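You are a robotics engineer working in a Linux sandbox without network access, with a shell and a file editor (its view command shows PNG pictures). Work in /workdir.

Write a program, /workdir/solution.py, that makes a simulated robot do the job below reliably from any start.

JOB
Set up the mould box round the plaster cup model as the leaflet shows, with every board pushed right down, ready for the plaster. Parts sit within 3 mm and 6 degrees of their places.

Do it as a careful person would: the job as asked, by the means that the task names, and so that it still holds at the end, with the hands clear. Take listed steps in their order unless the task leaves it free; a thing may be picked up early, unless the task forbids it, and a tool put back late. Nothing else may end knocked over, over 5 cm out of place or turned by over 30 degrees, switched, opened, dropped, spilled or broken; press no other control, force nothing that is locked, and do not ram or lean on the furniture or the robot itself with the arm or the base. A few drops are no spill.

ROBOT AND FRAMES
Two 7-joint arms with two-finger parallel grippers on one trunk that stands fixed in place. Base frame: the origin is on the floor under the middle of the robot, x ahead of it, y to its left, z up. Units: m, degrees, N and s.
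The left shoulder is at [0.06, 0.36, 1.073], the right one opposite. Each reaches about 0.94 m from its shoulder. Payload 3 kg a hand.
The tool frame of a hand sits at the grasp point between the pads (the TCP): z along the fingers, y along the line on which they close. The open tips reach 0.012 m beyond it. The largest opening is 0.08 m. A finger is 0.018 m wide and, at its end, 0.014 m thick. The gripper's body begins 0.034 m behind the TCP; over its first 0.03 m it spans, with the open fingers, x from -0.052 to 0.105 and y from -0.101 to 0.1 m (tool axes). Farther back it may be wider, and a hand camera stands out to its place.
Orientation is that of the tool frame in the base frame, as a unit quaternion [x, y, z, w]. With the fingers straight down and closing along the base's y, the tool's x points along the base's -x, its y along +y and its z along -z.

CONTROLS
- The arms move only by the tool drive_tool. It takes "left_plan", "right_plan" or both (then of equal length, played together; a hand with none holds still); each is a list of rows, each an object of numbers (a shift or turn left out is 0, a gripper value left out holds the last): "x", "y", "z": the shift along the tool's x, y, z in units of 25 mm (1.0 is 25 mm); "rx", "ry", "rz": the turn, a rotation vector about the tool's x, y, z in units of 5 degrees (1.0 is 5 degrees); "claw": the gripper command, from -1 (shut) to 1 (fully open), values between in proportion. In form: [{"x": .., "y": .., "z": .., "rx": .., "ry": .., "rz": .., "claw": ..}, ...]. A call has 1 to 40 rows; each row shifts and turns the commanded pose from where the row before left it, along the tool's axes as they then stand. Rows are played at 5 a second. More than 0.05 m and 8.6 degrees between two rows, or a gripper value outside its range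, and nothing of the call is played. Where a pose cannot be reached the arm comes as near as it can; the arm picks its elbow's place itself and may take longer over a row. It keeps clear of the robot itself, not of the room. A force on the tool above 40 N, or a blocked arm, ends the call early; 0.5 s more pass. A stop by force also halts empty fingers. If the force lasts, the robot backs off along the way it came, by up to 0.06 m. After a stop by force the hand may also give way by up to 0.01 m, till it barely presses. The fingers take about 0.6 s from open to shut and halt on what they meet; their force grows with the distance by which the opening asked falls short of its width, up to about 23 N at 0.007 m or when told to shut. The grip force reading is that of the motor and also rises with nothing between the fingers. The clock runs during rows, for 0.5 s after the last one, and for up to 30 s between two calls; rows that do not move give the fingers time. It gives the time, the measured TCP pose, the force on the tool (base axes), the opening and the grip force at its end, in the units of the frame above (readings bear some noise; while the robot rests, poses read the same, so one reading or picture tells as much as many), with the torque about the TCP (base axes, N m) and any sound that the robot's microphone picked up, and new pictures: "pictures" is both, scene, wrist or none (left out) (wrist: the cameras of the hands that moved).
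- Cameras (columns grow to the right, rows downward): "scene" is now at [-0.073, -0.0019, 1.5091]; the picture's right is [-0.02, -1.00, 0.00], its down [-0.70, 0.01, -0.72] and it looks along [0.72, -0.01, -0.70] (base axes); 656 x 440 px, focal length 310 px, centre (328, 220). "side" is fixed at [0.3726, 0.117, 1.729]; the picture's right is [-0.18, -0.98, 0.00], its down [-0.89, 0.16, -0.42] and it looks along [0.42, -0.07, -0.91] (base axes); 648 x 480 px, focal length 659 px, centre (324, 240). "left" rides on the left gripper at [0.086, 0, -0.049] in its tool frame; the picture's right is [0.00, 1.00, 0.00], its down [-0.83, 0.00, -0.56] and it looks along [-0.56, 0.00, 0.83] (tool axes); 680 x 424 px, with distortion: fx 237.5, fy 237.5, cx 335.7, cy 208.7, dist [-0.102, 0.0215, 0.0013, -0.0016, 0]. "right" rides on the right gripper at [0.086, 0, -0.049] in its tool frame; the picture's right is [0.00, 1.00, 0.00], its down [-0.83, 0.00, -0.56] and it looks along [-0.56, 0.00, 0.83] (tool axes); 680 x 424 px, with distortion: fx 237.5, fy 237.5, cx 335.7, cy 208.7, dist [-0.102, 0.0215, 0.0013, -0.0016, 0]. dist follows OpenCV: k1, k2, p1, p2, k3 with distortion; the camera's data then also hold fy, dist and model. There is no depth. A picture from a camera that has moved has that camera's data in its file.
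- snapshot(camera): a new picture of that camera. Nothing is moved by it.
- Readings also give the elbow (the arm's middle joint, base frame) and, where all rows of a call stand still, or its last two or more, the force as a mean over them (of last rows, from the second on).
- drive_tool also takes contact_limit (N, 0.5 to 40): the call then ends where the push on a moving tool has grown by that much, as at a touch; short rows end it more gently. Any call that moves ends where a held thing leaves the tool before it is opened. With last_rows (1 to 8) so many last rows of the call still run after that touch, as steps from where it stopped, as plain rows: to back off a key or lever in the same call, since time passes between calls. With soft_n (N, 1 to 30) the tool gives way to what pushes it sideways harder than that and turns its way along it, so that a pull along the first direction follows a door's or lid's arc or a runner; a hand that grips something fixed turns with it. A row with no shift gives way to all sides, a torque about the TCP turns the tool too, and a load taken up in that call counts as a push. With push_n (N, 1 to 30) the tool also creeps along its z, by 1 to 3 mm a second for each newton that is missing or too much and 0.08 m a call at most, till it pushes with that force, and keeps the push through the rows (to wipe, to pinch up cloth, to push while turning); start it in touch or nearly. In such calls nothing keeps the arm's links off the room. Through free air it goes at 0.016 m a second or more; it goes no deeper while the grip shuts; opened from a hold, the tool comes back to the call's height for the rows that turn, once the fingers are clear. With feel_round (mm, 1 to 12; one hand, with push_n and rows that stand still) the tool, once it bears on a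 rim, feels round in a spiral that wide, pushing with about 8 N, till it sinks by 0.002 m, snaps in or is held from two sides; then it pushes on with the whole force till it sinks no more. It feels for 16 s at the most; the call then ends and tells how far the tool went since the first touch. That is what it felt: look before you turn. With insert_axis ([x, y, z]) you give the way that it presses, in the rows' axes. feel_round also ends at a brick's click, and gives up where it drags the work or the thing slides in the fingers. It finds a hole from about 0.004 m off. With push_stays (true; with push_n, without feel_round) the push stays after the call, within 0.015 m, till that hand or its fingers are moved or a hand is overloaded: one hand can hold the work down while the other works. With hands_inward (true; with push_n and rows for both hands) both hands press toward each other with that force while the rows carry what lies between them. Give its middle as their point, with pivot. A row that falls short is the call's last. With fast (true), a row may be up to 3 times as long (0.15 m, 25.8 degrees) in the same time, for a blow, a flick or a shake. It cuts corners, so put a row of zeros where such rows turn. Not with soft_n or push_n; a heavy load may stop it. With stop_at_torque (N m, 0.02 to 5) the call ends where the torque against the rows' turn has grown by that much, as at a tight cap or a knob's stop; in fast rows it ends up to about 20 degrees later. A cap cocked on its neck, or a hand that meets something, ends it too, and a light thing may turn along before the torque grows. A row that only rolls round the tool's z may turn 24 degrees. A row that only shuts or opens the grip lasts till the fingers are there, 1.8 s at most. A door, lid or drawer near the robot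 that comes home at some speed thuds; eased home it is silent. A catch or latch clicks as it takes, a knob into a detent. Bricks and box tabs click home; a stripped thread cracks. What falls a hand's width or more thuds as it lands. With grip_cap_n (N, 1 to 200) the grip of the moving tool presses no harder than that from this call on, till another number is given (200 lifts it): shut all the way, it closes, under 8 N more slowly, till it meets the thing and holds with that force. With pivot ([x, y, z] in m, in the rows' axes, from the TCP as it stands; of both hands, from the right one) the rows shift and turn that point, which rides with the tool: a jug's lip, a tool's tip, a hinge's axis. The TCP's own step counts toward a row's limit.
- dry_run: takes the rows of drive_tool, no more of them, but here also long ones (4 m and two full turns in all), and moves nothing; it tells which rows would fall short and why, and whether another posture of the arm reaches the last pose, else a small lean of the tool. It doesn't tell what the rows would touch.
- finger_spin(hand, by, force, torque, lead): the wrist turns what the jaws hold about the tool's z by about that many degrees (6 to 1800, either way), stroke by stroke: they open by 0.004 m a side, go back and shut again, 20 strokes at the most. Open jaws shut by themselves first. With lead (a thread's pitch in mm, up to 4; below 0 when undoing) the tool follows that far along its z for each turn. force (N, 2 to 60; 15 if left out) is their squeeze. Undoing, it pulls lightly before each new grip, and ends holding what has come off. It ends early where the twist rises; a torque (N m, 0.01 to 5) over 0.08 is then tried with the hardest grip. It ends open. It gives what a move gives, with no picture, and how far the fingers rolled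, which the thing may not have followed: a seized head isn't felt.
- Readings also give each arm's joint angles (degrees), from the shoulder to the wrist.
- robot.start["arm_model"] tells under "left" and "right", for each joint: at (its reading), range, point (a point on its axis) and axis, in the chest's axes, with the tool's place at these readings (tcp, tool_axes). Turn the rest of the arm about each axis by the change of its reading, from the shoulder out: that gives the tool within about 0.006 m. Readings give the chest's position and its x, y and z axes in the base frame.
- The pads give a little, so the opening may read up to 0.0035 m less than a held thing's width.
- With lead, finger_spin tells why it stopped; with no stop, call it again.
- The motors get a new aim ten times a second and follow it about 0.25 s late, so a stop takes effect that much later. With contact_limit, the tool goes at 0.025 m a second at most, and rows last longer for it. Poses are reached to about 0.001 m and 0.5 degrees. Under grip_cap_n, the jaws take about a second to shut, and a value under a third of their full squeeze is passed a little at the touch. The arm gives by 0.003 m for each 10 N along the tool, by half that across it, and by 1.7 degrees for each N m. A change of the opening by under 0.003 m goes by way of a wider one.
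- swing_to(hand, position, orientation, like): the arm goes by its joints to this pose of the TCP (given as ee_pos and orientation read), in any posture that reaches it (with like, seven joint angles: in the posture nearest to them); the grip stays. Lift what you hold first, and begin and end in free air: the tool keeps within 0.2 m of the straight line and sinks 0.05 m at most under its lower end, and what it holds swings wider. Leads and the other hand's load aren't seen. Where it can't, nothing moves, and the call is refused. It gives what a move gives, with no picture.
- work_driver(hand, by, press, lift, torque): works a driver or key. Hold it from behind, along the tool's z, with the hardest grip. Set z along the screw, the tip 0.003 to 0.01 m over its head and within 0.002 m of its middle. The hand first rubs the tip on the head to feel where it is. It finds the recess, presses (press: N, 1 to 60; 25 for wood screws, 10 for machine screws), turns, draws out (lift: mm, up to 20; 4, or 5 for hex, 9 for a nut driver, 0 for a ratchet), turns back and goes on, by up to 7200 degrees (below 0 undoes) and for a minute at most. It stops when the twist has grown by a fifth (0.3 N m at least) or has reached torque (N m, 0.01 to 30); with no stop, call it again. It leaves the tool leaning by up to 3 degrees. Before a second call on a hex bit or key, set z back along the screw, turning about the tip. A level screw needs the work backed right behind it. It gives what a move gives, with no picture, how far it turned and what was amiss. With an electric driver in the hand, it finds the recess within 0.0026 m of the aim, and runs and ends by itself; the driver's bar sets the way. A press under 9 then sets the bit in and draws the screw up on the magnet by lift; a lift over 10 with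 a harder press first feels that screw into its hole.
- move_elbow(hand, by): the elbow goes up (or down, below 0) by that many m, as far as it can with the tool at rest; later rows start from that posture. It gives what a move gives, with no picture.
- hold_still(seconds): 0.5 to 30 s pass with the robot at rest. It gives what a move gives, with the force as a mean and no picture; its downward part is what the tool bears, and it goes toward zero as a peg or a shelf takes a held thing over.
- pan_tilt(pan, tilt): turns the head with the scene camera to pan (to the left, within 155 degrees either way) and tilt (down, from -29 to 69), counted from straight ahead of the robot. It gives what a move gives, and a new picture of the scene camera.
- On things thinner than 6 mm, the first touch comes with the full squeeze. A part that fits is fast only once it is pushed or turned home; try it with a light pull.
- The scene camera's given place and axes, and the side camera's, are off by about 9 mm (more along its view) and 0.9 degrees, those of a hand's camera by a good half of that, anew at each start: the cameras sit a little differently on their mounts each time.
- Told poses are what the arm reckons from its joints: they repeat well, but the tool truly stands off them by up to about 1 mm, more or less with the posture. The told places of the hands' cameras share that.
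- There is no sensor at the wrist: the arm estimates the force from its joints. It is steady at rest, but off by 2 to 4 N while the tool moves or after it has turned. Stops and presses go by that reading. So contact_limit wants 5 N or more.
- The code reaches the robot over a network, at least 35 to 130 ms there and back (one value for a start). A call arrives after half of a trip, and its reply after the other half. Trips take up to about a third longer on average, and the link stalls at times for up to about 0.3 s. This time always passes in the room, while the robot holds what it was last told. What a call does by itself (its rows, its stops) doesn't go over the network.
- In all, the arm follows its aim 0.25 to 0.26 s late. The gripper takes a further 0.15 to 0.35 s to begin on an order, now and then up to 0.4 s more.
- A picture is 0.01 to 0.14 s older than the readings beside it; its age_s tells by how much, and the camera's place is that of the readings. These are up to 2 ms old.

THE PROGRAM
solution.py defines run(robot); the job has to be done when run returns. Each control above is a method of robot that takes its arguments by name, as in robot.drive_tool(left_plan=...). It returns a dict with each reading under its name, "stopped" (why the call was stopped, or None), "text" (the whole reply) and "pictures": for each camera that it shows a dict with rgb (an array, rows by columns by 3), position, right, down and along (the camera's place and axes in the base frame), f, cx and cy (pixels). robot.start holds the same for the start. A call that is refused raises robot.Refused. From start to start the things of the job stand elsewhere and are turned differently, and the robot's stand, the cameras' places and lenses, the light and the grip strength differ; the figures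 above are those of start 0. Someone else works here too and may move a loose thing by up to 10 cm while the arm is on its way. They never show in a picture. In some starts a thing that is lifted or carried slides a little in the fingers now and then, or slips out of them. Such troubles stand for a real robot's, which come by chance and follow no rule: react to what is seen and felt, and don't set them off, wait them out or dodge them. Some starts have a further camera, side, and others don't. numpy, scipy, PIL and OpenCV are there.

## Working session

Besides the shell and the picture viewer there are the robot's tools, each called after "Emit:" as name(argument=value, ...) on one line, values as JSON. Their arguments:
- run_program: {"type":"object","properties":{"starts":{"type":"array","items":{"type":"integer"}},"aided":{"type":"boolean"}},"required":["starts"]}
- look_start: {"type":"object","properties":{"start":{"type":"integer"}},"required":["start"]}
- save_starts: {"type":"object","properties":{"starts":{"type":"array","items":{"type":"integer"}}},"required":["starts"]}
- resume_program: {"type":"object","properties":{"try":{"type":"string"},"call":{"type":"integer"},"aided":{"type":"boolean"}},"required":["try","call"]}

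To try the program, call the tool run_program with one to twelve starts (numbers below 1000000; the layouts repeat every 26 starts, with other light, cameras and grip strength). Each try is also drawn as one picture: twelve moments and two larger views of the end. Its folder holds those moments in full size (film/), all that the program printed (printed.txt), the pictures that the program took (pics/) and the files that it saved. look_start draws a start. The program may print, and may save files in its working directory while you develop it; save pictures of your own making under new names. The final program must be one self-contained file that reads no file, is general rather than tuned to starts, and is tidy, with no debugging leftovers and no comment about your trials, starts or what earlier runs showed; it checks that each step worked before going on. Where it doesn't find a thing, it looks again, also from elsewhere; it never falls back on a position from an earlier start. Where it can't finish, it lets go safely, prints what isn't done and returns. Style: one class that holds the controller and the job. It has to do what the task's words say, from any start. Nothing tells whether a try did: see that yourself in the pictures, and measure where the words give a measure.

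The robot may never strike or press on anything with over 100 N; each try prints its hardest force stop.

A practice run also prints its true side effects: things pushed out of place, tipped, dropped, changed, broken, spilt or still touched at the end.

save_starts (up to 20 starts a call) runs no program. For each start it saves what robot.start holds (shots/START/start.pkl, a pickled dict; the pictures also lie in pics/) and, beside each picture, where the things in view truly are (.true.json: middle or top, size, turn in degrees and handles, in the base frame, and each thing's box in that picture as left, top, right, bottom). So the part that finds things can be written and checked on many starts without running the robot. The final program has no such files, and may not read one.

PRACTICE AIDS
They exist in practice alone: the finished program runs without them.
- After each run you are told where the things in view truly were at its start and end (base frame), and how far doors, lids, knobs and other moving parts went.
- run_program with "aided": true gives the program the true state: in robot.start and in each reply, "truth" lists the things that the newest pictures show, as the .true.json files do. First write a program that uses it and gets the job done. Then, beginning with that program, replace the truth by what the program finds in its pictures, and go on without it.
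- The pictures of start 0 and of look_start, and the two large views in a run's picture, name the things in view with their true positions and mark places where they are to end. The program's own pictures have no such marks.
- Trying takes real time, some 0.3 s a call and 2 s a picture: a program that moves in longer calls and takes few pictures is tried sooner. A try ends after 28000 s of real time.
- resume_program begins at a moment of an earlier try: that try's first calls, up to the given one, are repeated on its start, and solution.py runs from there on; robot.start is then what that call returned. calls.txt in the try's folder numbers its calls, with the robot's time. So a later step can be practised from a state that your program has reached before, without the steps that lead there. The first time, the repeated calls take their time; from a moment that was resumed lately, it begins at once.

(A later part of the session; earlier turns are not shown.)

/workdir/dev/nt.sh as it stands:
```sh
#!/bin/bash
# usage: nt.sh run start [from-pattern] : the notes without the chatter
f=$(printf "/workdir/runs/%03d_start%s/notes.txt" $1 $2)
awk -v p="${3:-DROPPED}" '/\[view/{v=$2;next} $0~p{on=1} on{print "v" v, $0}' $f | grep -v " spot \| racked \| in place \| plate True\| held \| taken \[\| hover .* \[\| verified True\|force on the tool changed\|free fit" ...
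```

Emit:
run_program(starts=[163,164,165,166,167,168,169,170,171,172,173,200], aided=true)

```text
start 163: the program ran to its end; ended at 1150 s after 772 calls; force stops 0; side effects: none; picture: runs/019_start163/film.png
truly, at the start (base frame, m): casting plate middle [0.783, 0.06, 0.769], turned -95.0 degrees; mould key middle [0.741, 0.27, 0.748], turned -123.0 degrees; mould key middle [0.78, 0.25, 0.748], turned -95.0 degrees; mould key middle [0.785, 0.203, 0.748], turned -67.0 degrees; mould key middle [0.867, 0.199, 0.748], turned -63.0 degrees; pouring collar middle [0.645, 0.233, 0.746], turned -95.0 degrees; plaster cup model middle [0.618, 0.102, 0.766], turned -107.0 degrees; foot ring middle [0.625, 0.011, 0.745], turned -109.0 degrees; pale cottle board middle [0.796, -0.123, 0.788], turned 7.0 degrees; dark cottle board middle [0.8, -0.159, 0.788], turned 7.0 degrees; pale cottle board middle [0.805, -0.196, 0.788], turned 7.0 degrees; dark cottle board middle [0.809, -0.233, 0.788], turned 7.0 degrees; bridge bar middle [0.791, -0.086, 0.763], turned 7.0 degrees; colour pot middle [0.715, 0.392, 0.75], turned -84.0 degrees; board rack middle [0.8, -0.159, 0.751], turned -83.0 degrees
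truly, at the end (base frame, m): casting plate middle [0.742, 0.044, 0.769], turned -91.0 degrees; mould key middle [0.667, -0.107, 0.748], turned -22.0 degrees; mould key middle [0.778, 0.007, 0.772], turned -113.0 degrees; mould key middle [0.78, 0.08, 0.772], turned -69.0 degrees; mould key middle [0.704, 0.008, 0.772], turned -50.0 degrees; pouring collar middle [0.645, 0.233, 0.746], turned -95.0 degrees; plaster cup model middle [0.618, 0.102, 0.766], turned -107.0 degrees; foot ring middle [0.625, 0.011, 0.745], turned -109.0 degrees; pale cottle board middle [0.796, -0.123, 0.788], turned 7.0 degrees; dark cottle board middle [0.8, -0.159, 0.788], turned 7.0 degrees; pale cottle board middle [0.805, -0.196, 0.788], turned 7.0 degrees; dark cottle board middle [0.809, -0.233, 0.788], turned 7.0 degrees; bridge bar middle [0.791, -0.086, 0.763], turned 7.0 degrees; brown mailer right front ear middle [0.616, 0.547, 0.741], turned to -0.0 degrees (shut 90.0, open 0.0); colour pot middle [0.715, 0.392, 0.75], turned -84.0 degrees; brown mailer right inner wall middle [0.697, 0.484, 0.741], turned to 0.0 degrees (shut 90.0, open 0.0)
truly, parts that move: brown mailer right inner wall turns from 90 (shut) to 0 (open) degrees: 0 at the start, 0 to 0 on the way, 0 at the end; brown mailer right front ear turns from 90 (shut) to 0 (open) degrees: -0 at the start, -0 to -0 on the way, -0 at the end
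Not finished: the mould key could not be put in place. Not in place: mould key, pouring collar, cup model, foot ring, pale board, pale board, dark board, dark board, bridge bar

start 164: the program ran to its end; ended at 665 s after 409 calls; force stops 0; side effects: none; picture: runs/019_start164/film.png
truly, at the start (base frame, m): casting plate middle [0.833, 0.063, 0.769], turned -84.0 degrees; mould key middle [0.634, 0.208, 0.748], turned -77.0 degrees; mould key middle [0.704, 0.168, 0.748], turned -119.0 degrees; mould key middle [0.738, 0.227, 0.748], turned -117.0 degrees; mould key middle [0.851, 0.288, 0.748], turned -90.0 degrees; pouring collar middle [0.748, 0.306, 0.746], turned -122.0 degrees; plaster cup model middle [0.618, 0.089, 0.766], turned -111.0 degrees; foot ring middle [0.601, 0.014, 0.745], turned -56.0 degrees; pale cottle board middle [0.785, -0.114, 0.788], turned 3.0 degrees; dark cottle board middle [0.787, -0.151, 0.788], turned 3.0 degrees; pale cottle board middle [0.789, -0.188, 0.788], turned 3.0 degrees; dark cottle board middle [0.791, -0.225, 0.788], turned 3.0 degrees; bridge bar middle [0.783, -0.077, 0.763], turned 3.0 degrees; board rack middle [0.787, -0.151, 0.751], turned -87.0 degrees; colour pot middle [0.715, 0.392, 0.75], turned -84.0 degrees; brown mailer right inner wall middle [0.697, 0.484, 0.741], turned to 0.0 degrees (shut 90.0, open 0.0)
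truly, at the end (base frame, m): casting plate middle [0.751, 0.062, 0.769], turned -79.0 degrees; mould key middle [0.794, 0.033, 0.772], turned -66.0 degrees; mould key middle [0.722, 0.018, 0.772], turned -108.0 degrees; mould key middle [0.78, 0.106, 0.772], turned -151.0 degrees; mould key middle [0.708, 0.091, 0.772], turned -101.0 degrees; pouring collar middle [0.748, 0.178, 0.758], turned -134.0 degrees; plaster cup model middle [0.618, 0.089, 0.766], turned -111.0 degrees; foot ring middle [0.601, 0.014, 0.745], turned -56.0 degrees; pale cottle board middle [0.785, -0.114, 0.788], turned 3.0 degrees; dark cottle board middle [0.787, -0.151, 0.788], turned 3.0 degrees; pale cottle board middle [0.789, -0.188, 0.788], turned 3.0 degrees; dark cottle board middle [0.791, -0.225, 0.788], turned 3.0 degrees; bridge bar middle [0.783, -0.077, 0.763], turned 3.0 degrees; brown mailer right front ear middle [0.615, 0.547, 0.741], turned to -0.0 degrees (shut 90.0, open 0.0); colour pot middle [0.715, 0.392, 0.75], turned -84.0 degrees; brown mailer right inner wall middle [0.697, 0.484, 0.741], turned to 0.0 degrees (shut 90.0, open 0.0)
truly, parts that move: brown mailer right inner wall turns from 90 (shut) to 0 (open) degrees: 0 at the start, 0 to 0 on the way, 0 at the end; brown mailer right front ear turns from 90 (shut) to 0 (open) degrees: -0 at the start, -0 to -0 on the way, -0 at the end
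Not finished: the pouring collar could not be put in place. Not in place: pouring collar, cup model, foot ring, pale board, pale board, dark board, dark board, bridge bar

start 165: the program ran to its end; ended at 1217 s after 869 calls; force stops 0; side effects: none; picture: runs/019_start165/film.png
truly, at the start (base frame, m): casting plate middle [0.786, 0.093, 0.769], turned -83.0 degrees; mould key middle [0.815, 0.277, 0.748], turned -72.0 degrees; mould key middle [0.717, 0.246, 0.748], turned -113.0 degrees; mould key middle [0.797, 0.224, 0.748], turned -53.0 degrees; mould key middle [0.876, 0.279, 0.748], turned -65.0 degrees; pouring collar middle [0.648, 0.277, 0.746], turned -80.0 degrees; plaster cup model middle [0.611, 0.104, 0.766], turned -75.0 degrees; foot ring middle [0.624, -0.018, 0.745], turned -63.0 degrees; pale cottle board middle [0.747, -0.105, 0.788], turned -4.0 degrees; dark cottle board middle [0.744, -0.142, 0.788], turned -4.0 degrees; pale cottle board middle [0.742, -0.179, 0.788], turned -4.0 degrees; dark cottle board middle [0.74, -0.216, 0.788], turned -4.0 degrees; bridge bar middle [0.749, -0.069, 0.763], turned -4.0 degrees; board rack middle [0.744, -0.142, 0.751], turned -94.0 degrees; colour pot middle [0.715, 0.392, 0.75], turned -84.0 degrees; brown mailer right inner wall middle [0.697, 0.484, 0.741], turned to 0.0 degrees (shut 90.0, open 0.0)
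truly, at the end (base frame, m): casting plate middle [0.746, 0.104, 0.769], turned -75.0 degrees; mould key middle [0.773, 0.15, 0.772], turned -101.0 degrees; mould key middle [0.792, 0.077, 0.772], turned -114.0 degrees; mould key middle [0.72, 0.059, 0.772], turned -53.0 degrees; mould key middle [0.789, 0.305, 0.749], turned 44.0 degrees; pouring collar middle [0.648, 0.277, 0.746], turned -80.0 degrees; plaster cup model middle [0.611, 0.104, 0.766], turned -75.0 degrees; foot ring middle [0.624, -0.018, 0.745], turned -63.0 degrees; pale cottle board middle [0.747, -0.105, 0.788], turned -4.0 degrees; dark cottle board middle [0.744, -0.142, 0.788], turned -4.0 degrees; pale cottle board middle [0.742, -0.179, 0.788], turned -4.0 degrees; dark cottle board middle [0.74, -0.216, 0.788], turned -4.0 degrees; bridge bar middle [0.749, -0.069, 0.763], turned -4.0 degrees; brown mailer right front ear middle [0.616, 0.547, 0.741], turned to -0.0 degrees (shut 90.0, open 0.0); colour pot middle [0.715, 0.392, 0.75], turned -84.0 degrees; brown mailer right inner wall middle [0.697, 0.484, 0.741], turned to 0.0 degrees (shut 90.0, open 0.0)
truly, parts that move: brown mailer right inner wall turns from 90 (shut) to 0 (open) degrees: 0 at the start, 0 to 0 on the way, 0 at the end; brown mailer right front ear turns from 90 (shut) to 0 (open) degrees: -0 at the start, -0 to -0 on the way, -0 at the end
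Not finished: the mould key could not be put in place. Not in place: mould key, pouring collar, cup model, foot ring, pale board, pale board, dark board, dark board, bridge bar

start 166: the program ran to its end; ended at 609 s after 415 calls; force stops 0; side effects: none; picture: runs/019_start166/film.png
truly, at the start (base frame, m): casting plate middle [0.794, 0.095, 0.769], turned -89.0 degrees; mould key middle [0.74, 0.211, 0.748], turned -90.0 degrees; mould key middle [0.777, 0.225, 0.748], turned -103.0 degrees; mould key middle [0.783, 0.277, 0.748], turned -119.0 degrees; mould key middle [0.87, 0.275, 0.748], turned -78.0 degrees; pouring collar middle [0.702, 0.284, 0.746], turned -87.0 degrees; plaster cup model middle [0.658, 0.1, 0.766], turned -92.0 degrees; foot ring middle [0.584, 0.065, 0.745], turned -94.0 degrees; pale cottle board middle [0.825, -0.114, 0.788], turned -39.0 degrees; dark cottle board middle [0.801, -0.143, 0.788], turned -39.0 degrees; pale cottle board middle [0.778, -0.172, 0.788], turned -39.0 degrees; dark cottle board middle [0.755, -0.2, 0.788], turned -39.0 degrees; bridge bar middle [0.848, -0.086, 0.763], turned -39.0 degrees; board rack middle [0.801, -0.143, 0.751], turned -129.0 degrees; colour pot middle [0.715, 0.392, 0.75], turned -84.0 degrees
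truly, at the end (base frame, m): casting plate middle [0.794, 0.095, 0.769], turned -89.0 degrees; mould key middle [0.741, 0.212, 0.748], turned -89.0 degrees; mould key middle [0.719, 0.213, 0.748], turned 79.0 degrees; mould key middle [0.831, 0.133, 0.772], turned -39.0 degrees; mould key middle [0.832, 0.059, 0.772], turned -77.0 degrees; pouring collar middle [0.702, 0.284, 0.746], turned -87.0 degrees; plaster cup model middle [0.658, 0.1, 0.766], turned -92.0 degrees; foot ring middle [0.584, 0.065, 0.745], turned -94.0 degrees; pale cottle board middle [0.825, -0.114, 0.788], turned -39.0 degrees; dark cottle board middle [0.801, -0.143, 0.788], turned -39.0 degrees; pale cottle board middle [0.778, -0.172, 0.788], turned -39.0 degrees; dark cottle board middle [0.755, -0.2, 0.788], turned -39.0 degrees; bridge bar middle [0.848, -0.086, 0.763], turned -39.0 degrees; brown mailer right front ear middle [0.616, 0.547, 0.741], turned to -0.0 degrees (shut 90.0, open 0.0); colour pot middle [0.715, 0.392, 0.75], turned -84.0 degrees; brown mailer right inner wall middle [0.697, 0.484, 0.741], turned to 0.0 degrees (shut 90.0, open 0.0)
truly, parts that move: brown mailer right front ear turns from 90 (shut) to 0 (open) degrees: -0 at the start, -0 to -0 on the way, -0 at the end; brown mailer right inner wall turns from 90 (shut) to 0 (open) degrees: 0 at the start, 0 to 0 on the way, 0 at the end
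Not finished: the mould key could not be picked up. Not in place: mould key, mould key, pouring collar, cup model, foot ring, pale board, pale board, dark board, dark board, bridge bar

start 167: the program ran to its end; ended at 670 s after 433 calls; force stops 0; side effects: none; picture: runs/019_start167/film.png
truly, at the start (base frame, m): casting plate middle [0.79, 0.064, 0.769], turned -85.0 degrees; mould key middle [0.746, 0.21, 0.748], turned -67.0 degrees; mould key middle [0.741, 0.257, 0.748], turned -122.0 degrees; mould key middle [0.819, 0.26, 0.748], turned -72.0 degrees; mould key middle [0.882, 0.276, 0.748], turned -93.0 degrees; pouring collar middle [0.674, 0.217, 0.746], turned -96.0 degrees; plaster cup model middle [0.612, 0.095, 0.766], turned -98.0 degrees; foot ring middle [0.654, 0.032, 0.745], turned -87.0 degrees; pale cottle board middle [0.818, -0.125, 0.788], turned 8.0 degrees; dark cottle board middle [0.823, -0.161, 0.788], turned 8.0 degrees; pale cottle board middle [0.828, -0.198, 0.788], turned 8.0 degrees; dark cottle board middle [0.833, -0.235, 0.788], turned 8.0 degrees; bridge bar middle [0.813, -0.088, 0.763], turned 8.0 degrees; colour pot middle [0.715, 0.392, 0.75], turned -84.0 degrees; brown mailer right inner wall middle [0.697, 0.484, 0.741], turned to 0.0 degrees (shut 90.0, open 0.0); colour pot middle [0.805, 0.39, 0.75], turned -84.0 degrees
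truly, at the end (base frame, m): casting plate middle [0.771, 0.035, 0.769], turned -83.0 degrees; mould key middle [0.812, 0.002, 0.772], turned -61.0 degrees; mould key middle [0.73, 0.068, 0.772], turned 38.0 degrees; mould key middle [0.804, 0.076, 0.772], turned -109.0 degrees; mould key middle [0.738, -0.006, 0.772], turned -71.0 degrees; pouring collar middle [0.771, 0.035, 0.77], turned -104.0 degrees; plaster cup model middle [0.771, 0.035, 0.802], turned -91.0 degrees; foot ring middle [0.771, 0.035, 0.826], turned -155.0 degrees; pale cottle board middle [0.818, -0.125, 0.788], turned 8.0 degrees; dark cottle board middle [0.823, -0.161, 0.788], turned 8.0 degrees; pale cottle board middle [0.828, -0.198, 0.788], turned 8.0 degrees; dark cottle board middle [0.833, -0.235, 0.788], turned 8.0 degrees; bridge bar middle [0.813, -0.088, 0.763], turned 8.0 degrees; brown mailer right front ear middle [0.616, 0.547, 0.741], turned to -0.0 degrees (shut 90.0, open 0.0); colour pot middle [0.715, 0.392, 0.75], turned -84.0 degrees; brown mailer right inner wall middle [0.697, 0.484, 0.741], turned to 0.0 degrees (shut 90.0, open 0.0)
truly, parts that move: brown mailer right inner wall turns from 90 (shut) to 0 (open) degrees: 0 at the start, 0 to 0 on the way, 0 at the end; brown mailer right front ear turns from 90 (shut) to 0 (open) degrees: -0 at the start, -0 to -0 on the way, -0 at the end
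Not finished: enough. Not in place: pale board, pale board, dark board, dark board, bridge bar

start 168: the program ran to its end; ended at 702 s after 456 calls; force stops 0; side effects: none; picture: runs/019_start168/film.png
truly, at the start (base frame, m): casting plate middle [0.778, 0.082, 0.769], turned -89.0 degrees; mould key middle [0.821, 0.29, 0.748], turned -64.0 degrees; mould key middle [0.758, 0.208, 0.748], turned -72.0 degrees; mould key middle [0.713, 0.226, 0.748], turned -81.0 degrees; mould key middle [0.877, 0.241, 0.748], turned -103.0 degrees; pouring collar middle [0.643, 0.259, 0.746], turned -103.0 degrees; plaster cup model middle [0.607, 0.118, 0.766], turned -105.0 degrees; foot ring middle [0.628, 0.03, 0.745], turned -62.0 degrees; pale cottle board middle [0.695, -0.079, 0.788], turned 0.0 degrees; dark cottle board middle [0.695, -0.116, 0.788], turned 0.0 degrees; pale cottle board middle [0.695, -0.153, 0.788], turned 0.0 degrees; dark cottle board middle [0.695, -0.19, 0.788], turned 0.0 degrees; bridge bar middle [0.694, -0.042, 0.763], turned 0.0 degrees; board rack middle [0.695, -0.116, 0.751], turned -90.0 degrees; colour pot middle [0.715, 0.392, 0.75], turned -84.0 degrees; brown mailer right inner wall middle [0.697, 0.484, 0.741], turned to 0.0 degrees (shut 90.0, open 0.0)
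truly, at the end (base frame, m): casting plate middle [0.743, 0.097, 0.769], turned -89.0 degrees; mould key middle [0.78, 0.135, 0.772], turned -115.0 degrees; mould key middle [0.706, 0.059, 0.772], turned -71.0 degrees; mould key middle [0.781, 0.061, 0.772], turned -95.0 degrees; mould key middle [0.705, 0.134, 0.772], turned 173.0 degrees; pouring collar middle [0.743, 0.097, 0.77], turned -68.0 degrees; plaster cup model middle [0.743, 0.098, 0.802], turned -135.0 degrees; foot ring middle [0.743, 0.098, 0.826], turned 44.0 degrees; pale cottle board middle [0.695, -0.079, 0.788], turned 0.0 degrees; dark cottle board middle [0.695, -0.116, 0.788], turned 0.0 degrees; pale cottle board middle [0.695, -0.153, 0.788], turned 0.0 degrees; dark cottle board middle [0.695, -0.19, 0.788], turned 0.0 degrees; bridge bar middle [0.694, -0.042, 0.763], turned 0.0 degrees; brown mailer right front ear middle [0.616, 0.547, 0.741], turned to -0.0 degrees (shut 90.0, open 0.0); colour pot middle [0.715, 0.392, 0.75], turned -84.0 degrees; brown mailer right inner wall middle [0.697, 0.484, 0.741], turned to 0.0 degrees (shut 90.0, open 0.0)
truly, parts that move: brown mailer right inner wall turns from 90 (shut) to 0 (open) degrees: 0 at the start, 0 to 0 on the way, 0 at the end; brown mailer right front ear turns from 90 (shut) to 0 (open) degrees: -0 at the start, -0 to -0 on the way, -0 at the end
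Not finished: enough. Not in place: pale board, pale board, dark board, dark board, bridge bar

start 169: the program ran to its end; ended at 876 s after 517 calls; force stops 0; side effects: none; picture: runs/019_start169/film.png
truly, at the start (base frame, m): casting plate middle [0.783, 0.101, 0.769], turned -85.0 degrees; mould key middle [0.728, 0.225, 0.748], turned -104.0 degrees; mould key middle [0.79, 0.248, 0.748], turned -85.0 degrees; mould key middle [0.912, 0.193, 0.748], turned -74.0 degrees; mould key middle [0.846, 0.257, 0.748], turned -111.0 degrees; pouring collar middle [0.612, 0.231, 0.746], turned -71.0 degrees; plaster cup model middle [0.622, 0.092, 0.766], turned -98.0 degrees; foot ring middle [0.602, 0.013, 0.745], turned -85.0 degrees; pale cottle board middle [0.697, -0.104, 0.788], turned 21.0 degrees; dark cottle board middle [0.711, -0.138, 0.788], turned 21.0 degrees; pale cottle board middle [0.724, -0.173, 0.788], turned 21.0 degrees; dark cottle board middle [0.737, -0.207, 0.788], turned 21.0 degrees; bridge bar middle [0.684, -0.069, 0.763], turned 21.0 degrees; colour pot middle [0.715, 0.392, 0.75], turned -84.0 degrees; board rack middle [0.711, -0.138, 0.751], turned -69.0 degrees; brown mailer right inner wall middle [0.697, 0.484, 0.741], turned to 0.0 degrees (shut 90.0, open 0.0)
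truly, at the end (base frame, m): casting plate middle [0.747, 0.117, 0.769], turned -80.0 degrees; mould key middle [0.778, 0.16, 0.772], turned -109.0 degrees; mould key middle [0.79, 0.087, 0.772], turned 153.0 degrees; mould key middle [0.705, 0.147, 0.772], turned -64.0 degrees; mould key middle [0.717, 0.074, 0.772], turned -161.0 degrees; pouring collar middle [0.748, 0.118, 0.77], turned -50.0 degrees; plaster cup model middle [0.748, 0.117, 0.802], turned -102.0 degrees; foot ring middle [0.748, 0.118, 0.826], turned -119.0 degrees; pale cottle board middle [0.697, -0.104, 0.788], turned 21.0 degrees; dark cottle board middle [0.711, -0.138, 0.788], turned 21.0 degrees; pale cottle board middle [0.724, -0.173, 0.788], turned 21.0 degrees; dark cottle board middle [0.737, -0.207, 0.788], turned 21.0 degrees; bridge bar middle [0.684, -0.069, 0.763], turned 21.0 degrees; brown mailer right front ear middle [0.616, 0.547, 0.741], turned to -0.0 degrees (shut 90.0, open 0.0); colour pot middle [0.715, 0.392, 0.75], turned -84.0 degrees; brown mailer right inner wall middle [0.697, 0.484, 0.741], turned to 0.0 degrees (shut 90.0, open 0.0)
truly, parts that move: brown mailer right inner wall turns from 90 (shut) to 0 (open) degrees: 0 at the start, 0 to 0 on the way, 0 at the end; brown mailer right front ear turns from 90 (shut) to 0 (open) degrees: -0 at the start, -0 to -0 on the way, -0 at the end
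Not finished: enough. Not in place: pale board, pale board, dark board, dark board, bridge bar

start 170: the program ran to its end; ended at 1234 s after 890 calls; force stops 0; side effects: none; picture: runs/019_start170/film.png
truly, at the start (base frame, m): casting plate middle [0.776, 0.087, 0.769], turned -90.0 degrees; mould key middle [0.743, 0.212, 0.748], turned -98.0 degrees; mould key middle [0.922, 0.165, 0.748], turned -59.0 degrees; mould key middle [0.805, 0.224, 0.748], turned -120.0 degrees; mould key middle [0.856, 0.285, 0.748], turned -92.0 degrees; pouring collar middle [0.62, 0.216, 0.746], turned -64.0 degrees; plaster cup model middle [0.629, 0.113, 0.766], turned -68.0 degrees; foot ring middle [0.652, -0.082, 0.745], turned -61.0 degrees; pale cottle board middle [0.772, -0.118, 0.788], turned 4.0 degrees; dark cottle board middle [0.775, -0.155, 0.788], turned 4.0 degrees; pale cottle board middle [0.777, -0.192, 0.788], turned 4.0 degrees; dark cottle board middle [0.779, -0.229, 0.788], turned 4.0 degrees; bridge bar middle [0.77, -0.081, 0.763], turned 4.0 degrees; board rack middle [0.775, -0.155, 0.751], turned -86.0 degrees; colour pot middle [0.715, 0.392, 0.75], turned -84.0 degrees
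truly, at the end (base frame, m): casting plate middle [0.76, 0.104, 0.769], turned -90.0 degrees; mould key middle [0.796, 0.141, 0.772], turned -99.0 degrees; mould key middle [0.922, 0.165, 0.748], turned -59.0 degrees; mould key middle [0.859, 0.218, 0.749], turned -72.0 degrees; mould key middle [0.797, 0.067, 0.772], turned -130.0 degrees; pouring collar middle [0.62, 0.216, 0.746], turned -64.0 degrees; plaster cup model middle [0.629, 0.113, 0.766], turned -68.0 degrees; foot ring middle [0.652, -0.082, 0.745], turned -61.0 degrees; pale cottle board middle [0.772, -0.118, 0.788], turned 4.0 degrees; dark cottle board middle [0.775, -0.155, 0.788], turned 4.0 degrees; pale cottle board middle [0.777, -0.192, 0.788], turned 4.0 degrees; dark cottle board middle [0.779, -0.229, 0.788], turned 4.0 degrees; bridge bar middle [0.77, -0.081, 0.763], turned 4.0 degrees; brown mailer right front ear middle [0.615, 0.547, 0.741], turned to -0.0 degrees (shut 90.0, open 0.0); colour pot middle [0.715, 0.392, 0.75], turned -84.0 degrees; brown mailer right inner wall middle [0.697, 0.484, 0.741], turned to 0.0 degrees (shut 90.0, open 0.0)
truly, parts that move: brown mailer right front ear turns from 90 (shut) to 0 (open) degrees: -0 at the start, -0 to -0 on the way, -0 at the end; brown mailer right inner wall turns from 90 (shut) to 0 (open) degrees: 0 at the start, 0 to 0 on the way, 0 at the end
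Not finished: the mould key could not be put in place. Not in place: mould key, mould key, pouring collar, cup model, foot ring, pale board, pale board, dark board, dark board, bridge bar

start 171: the program ran to its end; ended at 368 s after 222 calls; force stops 0; side effects: none; picture: runs/019_start171/film.png
truly, at the start (base frame, m): casting plate middle [0.797, 0.09, 0.769], turned -85.0 degrees; mould key middle [0.84, 0.283, 0.748], turned -75.0 degrees; mould key middle [0.769, 0.275, 0.748], turned -90.0 degrees; mould key middle [0.799, 0.214, 0.748], turned -107.0 degrees; mould key middle [0.893, 0.278, 0.748], turned -72.0 degrees; pouring collar middle [0.624, 0.241, 0.746], turned -57.0 degrees; plaster cup model middle [0.619, 0.108, 0.766], turned -94.0 degrees; foot ring middle [0.638, 0.016, 0.745], turned -82.0 degrees; pale cottle board middle [0.752, -0.107, 0.788], turned -32.0 degrees; dark cottle board middle [0.732, -0.138, 0.788], turned -32.0 degrees; pale cottle board middle [0.713, -0.169, 0.788], turned -32.0 degrees; dark cottle board middle [0.693, -0.2, 0.788], turned -32.0 degrees; bridge bar middle [0.772, -0.075, 0.763], turned -32.0 degrees; board rack middle [0.732, -0.138, 0.751], turned -122.0 degrees; colour pot middle [0.715, 0.392, 0.75], turned -84.0 degrees
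truly, at the end (base frame, m): casting plate middle [0.751, 0.101, 0.769], turned -80.0 degrees; mould key middle [0.815, 0.219, 0.749], turned -59.0 degrees; mould key middle [0.794, 0.071, 0.772], turned -109.0 degrees; mould key middle [0.799, 0.213, 0.748], turned -107.0 degrees; mould key middle [0.781, 0.144, 0.772], turned -137.0 degrees; pouring collar middle [0.624, 0.241, 0.746], turned -57.0 degrees; plaster cup model middle [0.619, 0.108, 0.766], turned -94.0 degrees; foot ring middle [0.638, 0.016, 0.745], turned -82.0 degrees; pale cottle board middle [0.752, -0.107, 0.788], turned -32.0 degrees; dark cottle board middle [0.732, -0.138, 0.788], turned -32.0 degrees; pale cottle board middle [0.713, -0.169, 0.788], turned -32.0 degrees; dark cottle board middle [0.693, -0.2, 0.788], turned -32.0 degrees; bridge bar middle [0.772, -0.075, 0.763], turned -32.0 degrees; brown mailer right front ear middle [0.615, 0.547, 0.741], turned to -0.0 degrees (shut 90.0, open 0.0); colour pot middle [0.715, 0.392, 0.75], turned -84.0 degrees; brown mailer right inner wall middle [0.697, 0.484, 0.741], turned to 0.0 degrees (shut 90.0, open 0.0)
truly, parts that move: brown mailer right inner wall turns from 90 (shut) to 0 (open) degrees: 0 at the start, 0 to 0 on the way, 0 at the end; brown mailer right front ear turns from 90 (shut) to 0 (open) degrees: -0 at the start, -0 to -0 on the way, -0 at the end; brown mailer right lid wing turns from 90 (shut) to 0 (open) degrees: 0 at the start, 0 to 0 on the way, 0 at the end
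Not finished: the mould key could not be picked up. Not in place: mould key, mould key, pouring collar, cup model, foot ring, pale board, pale board, dark board, dark board, bridge bar

start 172: the program ran to its end; ended at 742 s after 480 calls; force stops 0; side effects: none; picture: runs/019_start172/film.png
truly, at the start (base frame, m): casting plate middle [0.822, 0.095, 0.769], turned -83.0 degrees; mould key middle [0.851, 0.266, 0.748], turned -103.0 degrees; mould key middle [0.748, 0.236, 0.748], turned -77.0 degrees; mould key middle [0.851, 0.226, 0.748], turned -83.0 degrees; mould key middle [0.915, 0.251, 0.748], turned -96.0 degrees; pouring collar middle [0.609, 0.241, 0.746], turned -88.0 degrees; plaster cup model middle [0.649, 0.095, 0.766], turned -63.0 degrees; foot ring middle [0.623, 0.027, 0.745], turned -87.0 degrees; pale cottle board middle [0.69, -0.088, 0.788], turned 0.0 degrees; dark cottle board middle [0.69, -0.125, 0.788], turned 0.0 degrees; pale cottle board middle [0.69, -0.162, 0.788], turned 0.0 degrees; dark cottle board middle [0.69, -0.199, 0.788], turned 0.0 degrees; bridge bar middle [0.69, -0.051, 0.763], turned 0.0 degrees; colour pot middle [0.715, 0.392, 0.75], turned -84.0 degrees; brown mailer right inner wall middle [0.697, 0.484, 0.741], turned to 0.0 degrees (shut 90.0, open 0.0); board rack middle [0.69, -0.125, 0.751], turned -90.0 degrees
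truly, at the end (base frame, m): casting plate middle [0.776, 0.107, 0.769], turned -81.0 degrees; mould key middle [0.806, 0.149, 0.772], turned -123.0 degrees; mould key middle [0.819, 0.076, 0.772], turned -37.0 degrees; mould key middle [0.746, 0.064, 0.772], turned -27.0 degrees; mould key middle [0.734, 0.138, 0.772], turned -85.0 degrees; pouring collar middle [0.776, 0.107, 0.77], turned -39.0 degrees; plaster cup model middle [0.776, 0.107, 0.802], turned -94.0 degrees; foot ring middle [0.776, 0.107, 0.826], turned -77.0 degrees; pale cottle board middle [0.69, -0.088, 0.788], turned 0.0 degrees; dark cottle board middle [0.69, -0.125, 0.788], turned 0.0 degrees; pale cottle board middle [0.69, -0.162, 0.788], turned 0.0 degrees; dark cottle board middle [0.69, -0.199, 0.788], turned 0.0 degrees; bridge bar middle [0.69, -0.051, 0.763], turned 0.0 degrees; brown mailer right front ear middle [0.615, 0.547, 0.741], turned to -0.0 degrees (shut 90.0, open 0.0); colour pot middle [0.715, 0.392, 0.75], turned -84.0 degrees; brown mailer right inner wall middle [0.697, 0.484, 0.741], turned to 0.0 degrees (shut 90.0, open 0.0)
truly, parts that move: brown mailer right inner wall turns from 90 (shut) to 0 (open) degrees: 0 at the start, 0 to 0 on the way, 0 at the end; brown mailer right front ear turns from 90 (shut) to 0 (open) degrees: -0 at the start, -0 to -0 on the way, -0 at the end
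Not finished: enough. Not in place: pale board, pale board, dark board, dark board, bridge bar

start 173: the program ran to its end; ended at 876 s after 601 calls; force stops 0; side effects: none; picture: runs/019_start173/film.png
truly, at the start (base frame, m): casting plate middle [0.776, 0.091, 0.769], turned -90.0 degrees; mould key middle [0.643, 0.18, 0.748], turned -80.0 degrees; mould key middle [0.682, 0.222, 0.748], turned -66.0 degrees; mould key middle [0.788, 0.214, 0.748], turned -96.0 degrees; mould key middle [0.905, 0.226, 0.748], turned -116.0 degrees; pouring collar middle [0.75, 0.292, 0.746], turned -79.0 degrees; plaster cup model middle [0.606, 0.124, 0.766], turned -97.0 degrees; foot ring middle [0.629, -0.051, 0.745], turned -84.0 degrees; pale cottle board middle [0.774, -0.111, 0.788], turned 9.0 degrees; dark cottle board middle [0.779, -0.148, 0.788], turned 9.0 degrees; pale cottle board middle [0.785, -0.184, 0.788], turned 9.0 degrees; dark cottle board middle [0.79, -0.221, 0.788], turned 9.0 degrees; bridge bar middle [0.768, -0.075, 0.763], turned 9.0 degrees; colour pot middle [0.715, 0.392, 0.75], turned -84.0 degrees; board rack middle [0.779, -0.148, 0.751], turned -81.0 degrees; brown mailer right inner wall middle [0.697, 0.484, 0.741], turned to 0.0 degrees (shut 90.0, open 0.0)
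truly, at the end (base frame, m): casting plate middle [0.753, 0.102, 0.769], turned -90.0 degrees; mould key middle [0.643, 0.18, 0.748], turned -80.0 degrees; mould key middle [0.79, 0.065, 0.772], turned -52.0 degrees; mould key middle [0.817, 0.254, 0.749], turned 87.0 degrees; mould key middle [0.905, 0.226, 0.748], turned -116.0 degrees; pouring collar middle [0.75, 0.292, 0.746], turned -79.0 degrees; plaster cup model middle [0.606, 0.124, 0.766], turned -97.0 degrees; foot ring middle [0.629, -0.051, 0.745], turned -84.0 degrees; pale cottle board middle [0.774, -0.111, 0.788], turned 9.0 degrees; dark cottle board middle [0.779, -0.148, 0.788], turned 9.0 degrees; pale cottle board middle [0.785, -0.184, 0.788], turned 9.0 degrees; dark cottle board middle [0.79, -0.221, 0.788], turned 9.0 degrees; bridge bar middle [0.768, -0.075, 0.763], turned 9.0 degrees; brown mailer right front ear middle [0.615, 0.547, 0.741], turned to -0.0 degrees (shut 90.0, open 0.0); colour pot middle [0.715, 0.392, 0.75], turned -84.0 degrees; brown mailer right inner wall middle [0.697, 0.484, 0.741], turned to 0.0 degrees (shut 90.0, open 0.0)
truly, parts that move: brown mailer right inner wall turns from 90 (shut) to 0 (open) degrees: 0 at the start, 0 to 0 on the way, 0 at the end; brown mailer right front ear turns from 90 (shut) to 0 (open) degrees: -0 at the start, -0 to -0 on the way, -0 at the end
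Not finished: the mould key could not be put in place. Not in place: mould key, mould key, mould key, pouring collar, cup model, foot ring, pale board, pale board, dark board, dark board, bridge bar

start 200: the program ran to its end; ended at 1175 s after 877 calls; force stops 0; side effects: none; picture: runs/019_start200/film.png
truly, at the start (base frame, m): casting plate middle [0.686, -0.092, 0.769], turned -179.0 degrees; mould key middle [0.877, -0.044, 0.748], turned -160.0 degrees; mould key middle [0.801, 0.03, 0.748], turned 168.0 degrees; mould key middle [0.803, -0.26, 0.748], turned -174.0 degrees; mould key middle [0.814, -0.094, 0.748], turned 154.0 degrees; pouring collar middle [0.874, 0.028, 0.746], turned 172.0 degrees; plaster cup model middle [0.699, 0.066, 0.766], turned -157.0 degrees; foot ring middle [0.585, 0.098, 0.745], turned -175.0 degrees; pale cottle board middle [0.498, -0.022, 0.788], turned -75.0 degrees; dark cottle board middle [0.463, -0.032, 0.788], turned -75.0 degrees; pale cottle board middle [0.427, -0.042, 0.788], turned -75.0 degrees; dark cottle board middle [0.391, -0.052, 0.788], turned -75.0 degrees; bridge bar middle [0.534, -0.012, 0.763], turned -75.0 degrees; mould box leaflet middle [0.65, -0.413, 0.873], turned 180.0 degrees; board rack middle [0.463, -0.032, 0.751], turned -165.0 degrees
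truly, at the end (base frame, m): casting plate middle [0.687, -0.124, 0.769], turned 179.0 degrees; mould key middle [0.651, -0.086, 0.772], turned 56.0 degrees; mould key middle [0.724, -0.088, 0.772], turned -36.0 degrees; mould key middle [0.723, -0.162, 0.772], turned 88.0 degrees; mould key middle [0.649, -0.16, 0.772], turned 149.0 degrees; pouring collar middle [0.687, -0.124, 0.77], turned 61.0 degrees; plaster cup model middle [0.687, -0.124, 0.802], turned -161.0 degrees; foot ring middle [0.679, -0.08, 0.769], turned -171.0 degrees; pale cottle board middle [0.498, -0.022, 0.788], turned -75.0 degrees; dark cottle board middle [0.463, -0.032, 0.788], turned -75.0 degrees; pale cottle board middle [0.427, -0.042, 0.788], turned -75.0 degrees; dark cottle board middle [0.391, -0.052, 0.788], turned -75.0 degrees; bridge bar middle [0.534, -0.012, 0.763], turned -75.0 degrees; mould box leaflet middle [0.65, -0.413, 0.873], turned 180.0 degrees
truly, parts that move: brown mailer right inner wall turns from 90 (shut) to 0 (open) degrees: 0 at the start, 0 to 0 on the way, 0 at the end
Not finished: the foot ring could not be picked up. Not in place: foot ring, pale board, pale board, dark board, dark board, bridge bar
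```

```bash
cd /workdir/dev && for s in 163 165 170 173; do echo "=== $s"; ./nt.sh 19 $s DROPPED 150 | grep -v "elbow\|PUSH 0 True 0.000\|PUSH 0 True -0.000\| slid \|survey {} \[[^]]*\] \[\]\|STEP\|grasp\|onward" | head -28; done
```

```text
=== 163
v26 132 165.0 DROPPED key 1 10 [0.748 0.241 0.833]
v31 146 181.8 EXAMINED key 0 None
v39 169 218.5 verified False
v44 182 233.7 stray fits key [(0.94, 198)]
v44 182 233.7 survey {} [0.748 0.092] [('key', ([0.785, 0.151, 0.777]), ([ 0.002, 0.263, -0.964]))]
v44 182 233.7 EXAMINED key 0 None
v44 184 253.7 RESCUE key ('left', 6.341, 0.031, ([ 0. , 0.004, -0.005]), ([ 0.038, -0.467, -0.882]))
v46 190 265.5 inspected 0.705 55 [-0.001 -0.000 0.000 0.295 -0.148 -0.037] 0.003
v46 193 271.1 approached [ 0. 0.000 -0.001] [0.006 0.180 0.073]
v46 194 273.0 shut 0.014 [-2.9 -2.1 4.7]
v46 195 276.3 lifted 0.014 [ 0.1 0.1 -1.5]
v46 200 289.2 set down [-0. 0.000 -0.000]
v51 216 310.8 EXAMINED key 0 None
v56 233 344.6 PUSH 0 False -0.000 -0.004 before [ 0.000 -0.000 -0.000] [0.080 0.000 0.277] after [-0. 0.000] [-3.6 1.2 7.8]
v60 249 367.4 DROPPED key 2 17 [ 0.667 -0.074 0.832]
v65 264 386.8 EXAMINED key 0 None
v70 284 422.3 PUSH 0 False 0.000 -0.004 before [-0.000 -0.000 -0.000] [-0.041 -0.016 -0.062 ] after [-0.000 -0.000] [1.1 1.2 7.3]
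v71 288 426.9 slide spindle [-0.006 -0.054 0. ] ('left', 0.002)
v78 319 470.3 PUSH 0 True 0.005 -0.004 before [ 0.000 -0.000 0.000] [-0.082 0.121 0.239] after [-0.000 0.000] [ 0.2 -0.3 1. ]
v79 324 475.7 PUSH 1 True 0.005 -0.004 before [0.000 0.000 0.000] [-0.082 0.121 0.231] after [-0.000 0.000] [-0.5 0.9 1. ]
v80 328 480.3 PUSH 2 True 0.006 -0.004 before [0.000 0. 0.000] [-0.092 -0.347 -0.340] after [-0. 0.000] [-1.2 -0.1 -0.5]
v81 333 485.9 PUSH 3 True 0.005 -0.004 before [0. 0.000 0.000] [0.079 0.025 0.231] after [-0.000 0.001 ] [0.9 0.7 0.6]
v82 338 491.3 PUSH 4 True 0.005 -0.004 before [-0.000 -0.000 0.000] [ 0.087 -0.301 -0.071] after [-0.000 -0.000] [ 0.3 -0.8 3.1]
v83 342 495.8 PUSH 5 True 0.005 -0.004 before [ 0.000 -0.000 0.000] [ 0.084 0.163 -0.070] after [-0.000 0.000] [-0.3 2.3 0.6]
v84 347 501.5 PUSH 6 True 0.005 -0.004 before [ 0.000 0.000 -0.000] [-0.005 0.140 -0.180] after [-0.000 0.000] [-1.4 -1.4 0.6]
v85 352 507.0 PUSH 7 True 0.005 -0.004 before [-0.000 -0.000 -0.000] [-0.243 0.079 -0.004] after [-0.000 0.000] [0.6 0.1 1.4]
v85 357 517.1 set down [-0.000 0.000 0.000]
v95 391 573.7 PUSH 0 True 0.005 -0.004 before [-0.000 -0.000 0.000] [ 0.173 0.071 -0.019] after [-0.000 -0.000] [-0.9 -0.8 -2.4]
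=== 165
v19 103 138.9 DROPPED key 2 11 [0.739 0.187 0.833]
v24 117 155.8 slide spindle [-0.06 0.03 0. ] ('left', 0.400)
v31 143 204.0 PUSH 0 True 0.006 -0.004 before [-0.000 0.000 0.000] [-0.065 -0.169 -0.049] after [-0.000 0.000] [-0.6 -0.3 0.3]
v32 147 208.4 PUSH 1 True 0.005 -0.004 before [ 0. 0.000 -0.000] [-0.065 -0.169 -0.079] after [0.000 0. ] [-1.4 0.6 1.9]
v33 151 212.9 PUSH 2 True 0.007 -0.004 before [-0.000 -0.000 0.000] [ 0.322 0.267 -0.084] after [-0.000 0.000] [ 0.7 -0.7 0.8]
v34 156 218.3 PUSH 3 True 0.005 -0.004 before [ 0. -0.000 0.000] [0.05 0.028 0.285] after [-0.000 0.000] [-0.5 0.3 -1.6]
v35 161 223.8 PUSH 4 True 0.006 -0.004 before [ 0.000 0.000 -0. ] [-0.049 0.086 -0.188 ] after [ 0.000 -0. ] [-1.1 -0.5 0.7]
v36 167 230.6 PUSH 5 False 0.000 -0.004 before [ 0.000 -0.000 0.000] [-0.049 0.086 -0.207] after [-0.000 -0.000] [-0.9 1.5 9.2]
v42 191 260.0 PUSH 0 True 0.004 -0.004 before [-0.000 0.000 0. ] [-0.224 0.077 0.306] after [0.000 0.000] [-0.6 -1.1 0.8]
v43 195 264.7 PUSH 1 True 0.005 -0.004 before [-0.000 -0.000 -0.000] [ 0.257 0.139 -0.183] after [-0.000 0.000] [-1.2 -0.8 0.5]
v44 202 272.2 PUSH 2 True 0.005 -0.004 before [-0.000 -0.000 0.000] [-0.315 0.147 0.307 ] after [-0.000 -0.000] [-0.3 0. 1.4]
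v45 207 278.2 PUSH 3 False -0.000 -0.004 before [ 0.000 0.000 -0.000] [-0.314 0.148 -0.198] after [0.000 0.001] [-3.3 0. 7.9]
v51 229 305.5 PUSH 0 False -0.000 -0.004 before [-0. -0.000 0.000] [-0.067 -0.183 -0.006] after [-0.000 -0.000] [-2.4 2.2 5.8]
v55 246 329.2 DROPPED key 7 12 [0.699 0.132 0.834]
v60 261 346.8 stray fits key [(0.98, 184)]
v60 261 346.8 survey {} [0.746 0.104] [('key', ([0.736 , 0.161, 0.776]), ([ 0.049, -0.006, -0.998]))]
v60 261 346.8 EXAMINED key 0 None
v60 263 362.9 RESCUE key ('left', 7.113, 0.031, ([ 0.005, -0.000, -0.006]), ([ 0.593, 0.384, -0.707]))
v62 269 375.1 inspected 1.000 77 [-0.000 0.000 0.001 -0.044 -0.036 -0.057 ] 0.002
v62 272 380.9 approached [-0.000 0.000 0.000] [0.184 0.165 0.240]
v62 273 382.1 shut 0.017 [-1. -1.4 0.4]
v62 274 385.4 lifted 0.017 [ 0.2 1.3 -1.3]
v62 282 401.8 set down [-0.000 0.000 -0.001 ]
v67 296 419.0 EXAMINED key 0 None
v72 314 453.9 PUSH 0 True 0.005 -0.004 before [ 0.000 0.000 -0.000] [-0.122 -0.087 -0.219 ] after [-0.001 0.000] [-0.3 0. 1.4]
v73 320 460.5 PUSH 1 True 0.005 -0.004 before [ 0.000 0.000 -0.000] [-0.122 -0.087 -0.229] after [-0.000 0.000] [-1. -0.4 1.9]
v74 325 465.7 PUSH 2 True 0.005 -0.004 before [0.000 0.000 0.000] [-0.122 -0.088 0.315] after [0. 0.000] [0.9 1. 1.5]
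v75 330 471.3 PUSH 3 True 0.005 -0.004 before [0.000 0.000 0.000] [ 0.347 0.035 -0.251] after [-0.000 0.000] [1.7 0. 0.5]
=== 170
v19 103 131.0 DROPPED key 2 10 [0.802 0.161 0.833]
v24 117 148.0 EXAMINED key 0 None
v29 136 181.6 PUSH 0 True 0.005 -0.004 before [-0.000 -0.000 -0.000] [ 0.050 -0.062 0.201] after [-0.000 -0.000] [0.6 0.8 1.3]
v30 140 186.4 PUSH 1 True 0.005 -0.004 before [-0.000 0.000 0.000] [ 0.066 -0.095 -0.281] after [-0.001 0.000] [ 0.2 0.1 -0.6]
v31 148 198.6 set down [-0.000 0.000 -0.001]
v41 180 246.8 PUSH 0 True 0.005 -0.004 before [0.000 0.000 0.000] [ 0.021 -0.046 -0.069] after [-0.000 0.000] [-0.4 -0.1 -0.3]
v42 185 252.8 PUSH 1 False 0.000 -0.004 before [ 0.000 -0.000 0.000] [-0.077 0.010 -0.133] after [-0. -0.] [-4.5 0.8 7.4]
v48 204 277.1 PUSH 0 False 0.000 -0.004 before [ 0.000 -0.000 0.000] [0. 0. 0.110] after [0.000 0.000] [-0.7 -0.3 6.4]
v54 227 309.7 PUSH 0 True 0.006 -0.004 before [ 0.000 0.000 -0.000] [-0.030 -0.088 0.182] after [-0.000 0.000] [ 0.2 0.3 -0.2]
v55 231 314.0 PUSH 1 True 0.006 -0.004 before [0.000 0.000 0.000] [-0.030 -0.088 0.226] after [0.000 0.000] [-0.2 -0.1 1.3]
v56 235 318.4 PUSH 2 True 0.006 -0.004 before [0.000 0.000 0.000] [-0.035 -0.130 -0.276] after [-0.000 0.000] [ 0.3 -1.2 -0.2]
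v57 240 323.4 PUSH 3 True 0.006 -0.004 before [0.000 0.000 0.000] [0.088 0.147 0.188] after [ 0.000 -0.000] [-0.6 1.2 1.5]
v58 244 327.4 PUSH 4 True 0.006 -0.004 before [-0.000 -0. 0. ] [-0.001 0.078 0.169] after [-0.000 -0.000] [-1.5 -0.4 0.5]
v59 252 335.6 PUSH 5 True 0.006 -0.004 before [-0.000 -0.000 -0.000] [ 0.083 0.105 -0.349] after [-0.000 -0.000] [-0.4 0.3 0.9]
v60 256 340.1 PUSH 6 True 0.006 -0.004 before [ 0. -0.000 0.000] [ 0.067 -0.012 0.177] after [-0.000 0.000] [ 1.8 -0.5 0.6]
v61 261 345.5 PUSH 7 True 0.006 -0.004 before [ 0.000 -0.000 0.000] [-0.013 0.043 -0.165] after [ 0.000 -0.000] [-1.1 0.1 -0.2]
v61 267 358.2 set down [-0.001 0.000 0.000]
v71 299 409.3 PUSH 0 True 0.006 -0.004 before [ 0.000 -0.000 0.000] [-0.080 0.019 -0.244] after [0. 0.000] [1. 0.7 1.8]
v72 304 414.9 PUSH 1 True 0.006 -0.004 before [0.000 0.000 0.000] [ 0.049 -0.288 0.149 ] after [-0.000 0.000] [ 0.1 -0.3 -1.6]
v73 310 421.5 PUSH 2 True 0.006 -0.004 before [0.000 0.000 0.000] [ 0.03 0.249 -0.193 ] after [-0.000 0.000] [ 0.4 -0.6 1.6]
v74 317 428.8 PUSH 3 True 0.006 -0.004 before [-0.000 0.000 0.000] [-0.336 -0.022 -0.032] after [-0.001 0.000] [0.3 0.4 1. ]
v75 324 436.2 PUSH 4 True 0.005 -0.004 before [ 0.000 0.000 -0.000] [ 0.099 0.159 -0.116] after [-0.000 0.000] [0.3 1.1 0.7]
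v76 330 442.8 PUSH 5 True 0.006 -0.004 before [-0.000 -0.000 -0.000] [ 0.079 -0.001 -0.143] after [-0.001 0.001] [-0.3 0.3 0.9]
v77 338 451.0 PUSH 6 True 0.006 -0.004 before [ 0.000 -0.000 -0.000] [ 0.099 0.159 -0.134] after [-0.000 0.000] [-0.3 -0.5 2.2]
v78 343 456.3 PUSH 7 True 0.005 -0.004 before [ 0.000 -0.000 -0.000] [ 0.099 0.159 -0.078] after [-0.001 0.000] [1. 1.1 0.4]
v78 348 468.0 set down [ 0.000 -0.000 0.000]
v88 379 518.0 PUSH 0 True 0.006 -0.004 before [-0.000 0.000 0.000] [0.017 0.209 0.008] after [-0.001 0.001] [ 0.3 -1.2 1.3]
v89 384 523.4 PUSH 1 True 0.006 -0.004 before [-0.000 0.000 0.000] [ 0.206 -0.221 -0.061] after [-0.000 0.000] [ 0.1 0. -0.4]
=== 173
v28 141 180.5 DROPPED key 5 8 [0.789 0.139 0.833]
v33 156 199.0 stray fits key [(0.93, 117)]
v33 156 199.0 survey {} [0.753 0.101] [('key', ([0.764, 0.097, 0.777]), ([ 0.102, -0.712, -0.694]))]
v33 156 199.0 EXAMINED key 0 None
v33 158 215.3 RESCUE key ('left', 6.068, 0.031, ([ 0.000, -0.003, 0.001]), ([-0., 0., -1.]))
v35 165 228.8 inspected 0.678 57 [-0.000 -0.000 -0.000 -0.183 0.073 0.001] 0.003
v35 167 233.6 approached [-0.000 0.001 0.000] [0.022 0.112 0.090]
v35 168 234.8 shut 0.018 [ 1.9 -0.7 0. ]
v35 169 238.2 lifted 0.018 [-1.9 0.8 -1.9]
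v35 178 258.8 set down [-0.000 -0.000 -0.000]
v40 193 278.5 EXAMINED key 0 None
v45 210 312.0 PUSH 0 True 0.006 -0.004 before [-0.000 0.000 0.000] [ 0.287 -0.162 -0.097 ] after [-0.000 0.000] [ 0.3 -1. 0.7]
v46 216 318.7 PUSH 1 True 0.006 -0.004 before [-0.000 0.000 0.000] [-0.198 0.324 -0.060] after [-0.000 0.000] [-0.7 1.1 1. ]
v47 224 327.4 PUSH 2 True 0.006 -0.004 before [-0.000 -0.000 0.000] [-0.198 -0.162 -0.064] after [-0.001 -0.000] [ 0.4 0.7 -0.2]
v48 230 333.9 PUSH 3 True 0.006 -0.004 before [-0.000 0.000 -0. ] [ 0.287 -0.162 -0.085] after [-0.000 0.000] [-0.7 0.6 2.3]
v49 236 340.5 PUSH 4 True 0.006 -0.004 before [-0.000 -0.000 -0. ] [-0.198 -0.162 -0.039] after [-0.002 0.000] [ 0.7 0.7 -0.7]
v50 244 349.1 PUSH 5 True 0.006 -0.004 before [-0.000 0.000 0.000] [-0.198 0. -0.012] after [-0.000 0.000] [ 0.5 -0.2 -0.3]
v51 249 354.2 PUSH 6 True 0.006 -0.004 before [-0.000 0.000 -0. ] [ 0.287 0.161 -0.091] after [-0.000 0.000] [0.7 0.7 1.2]
v52 254 359.8 PUSH 7 True 0.005 -0.004 before [-0.000 -0.000 0.000] [-0.198 0.162 -0.069] after [-0.001 -0.000] [0.8 0.3 1.5]
v52 259 369.5 set down [-0.000 -0.000 0.000]
v62 291 419.2 PUSH 0 True 0.006 -0.004 before [-0.000 0.000 -0.000] [ 0.342 0.080 -0.071] after [-0.000 0.000] [-0.7 1.1 0.9]
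v63 295 423.7 PUSH 1 True 0.006 -0.004 before [-0.000 -0.000 -0.000] [-0.224 0.162 -0.101] after [-0.000 -0.000] [ 1.2 -1. 1.9]
v64 299 428.3 PUSH 2 True 0.006 -0.004 before [ 0.000 -0.000 0.000] [-0.225 -0.324 -0.079] after [-0.000 -0.000] [0.4 0.6 0.2]
v65 304 433.4 PUSH 3 True 0.006 -0.004 before [-0.000 0.000 0.000] [ 0.342 0.080 -0.080] after [-0.000 0.000] [-0.4 -0.1 0.8]
v66 309 438.7 PUSH 4 True 0.006 -0.004 before [ 0.000 0.000 -0.000] [-0.305 0.081 -0.038] after [0.000 0.000] [-0.7 -0.6 0.2]
v67 313 443.2 PUSH 5 True 0.006 -0.004 before [-0.000 0.000 0.000] [ 0.180 0.081 -0.036] after [-0.000 0.000] [-1.1 0.9 -0.8]
v68 319 449.6 PUSH 6 True 0.006 -0.004 before [-0.000 0.000 -0.000] [-0.305 0.081 -0.005] after [-0.001 0.000] [ 0.3 -0.5 1.4]
v69 324 455.1 PUSH 7 True 0.006 -0.004 before [-0.000 0.000 0.000] [ 0.180 0.081 -0.025] after [-0.000 0.000] [0.1 1.1 0. ]
```

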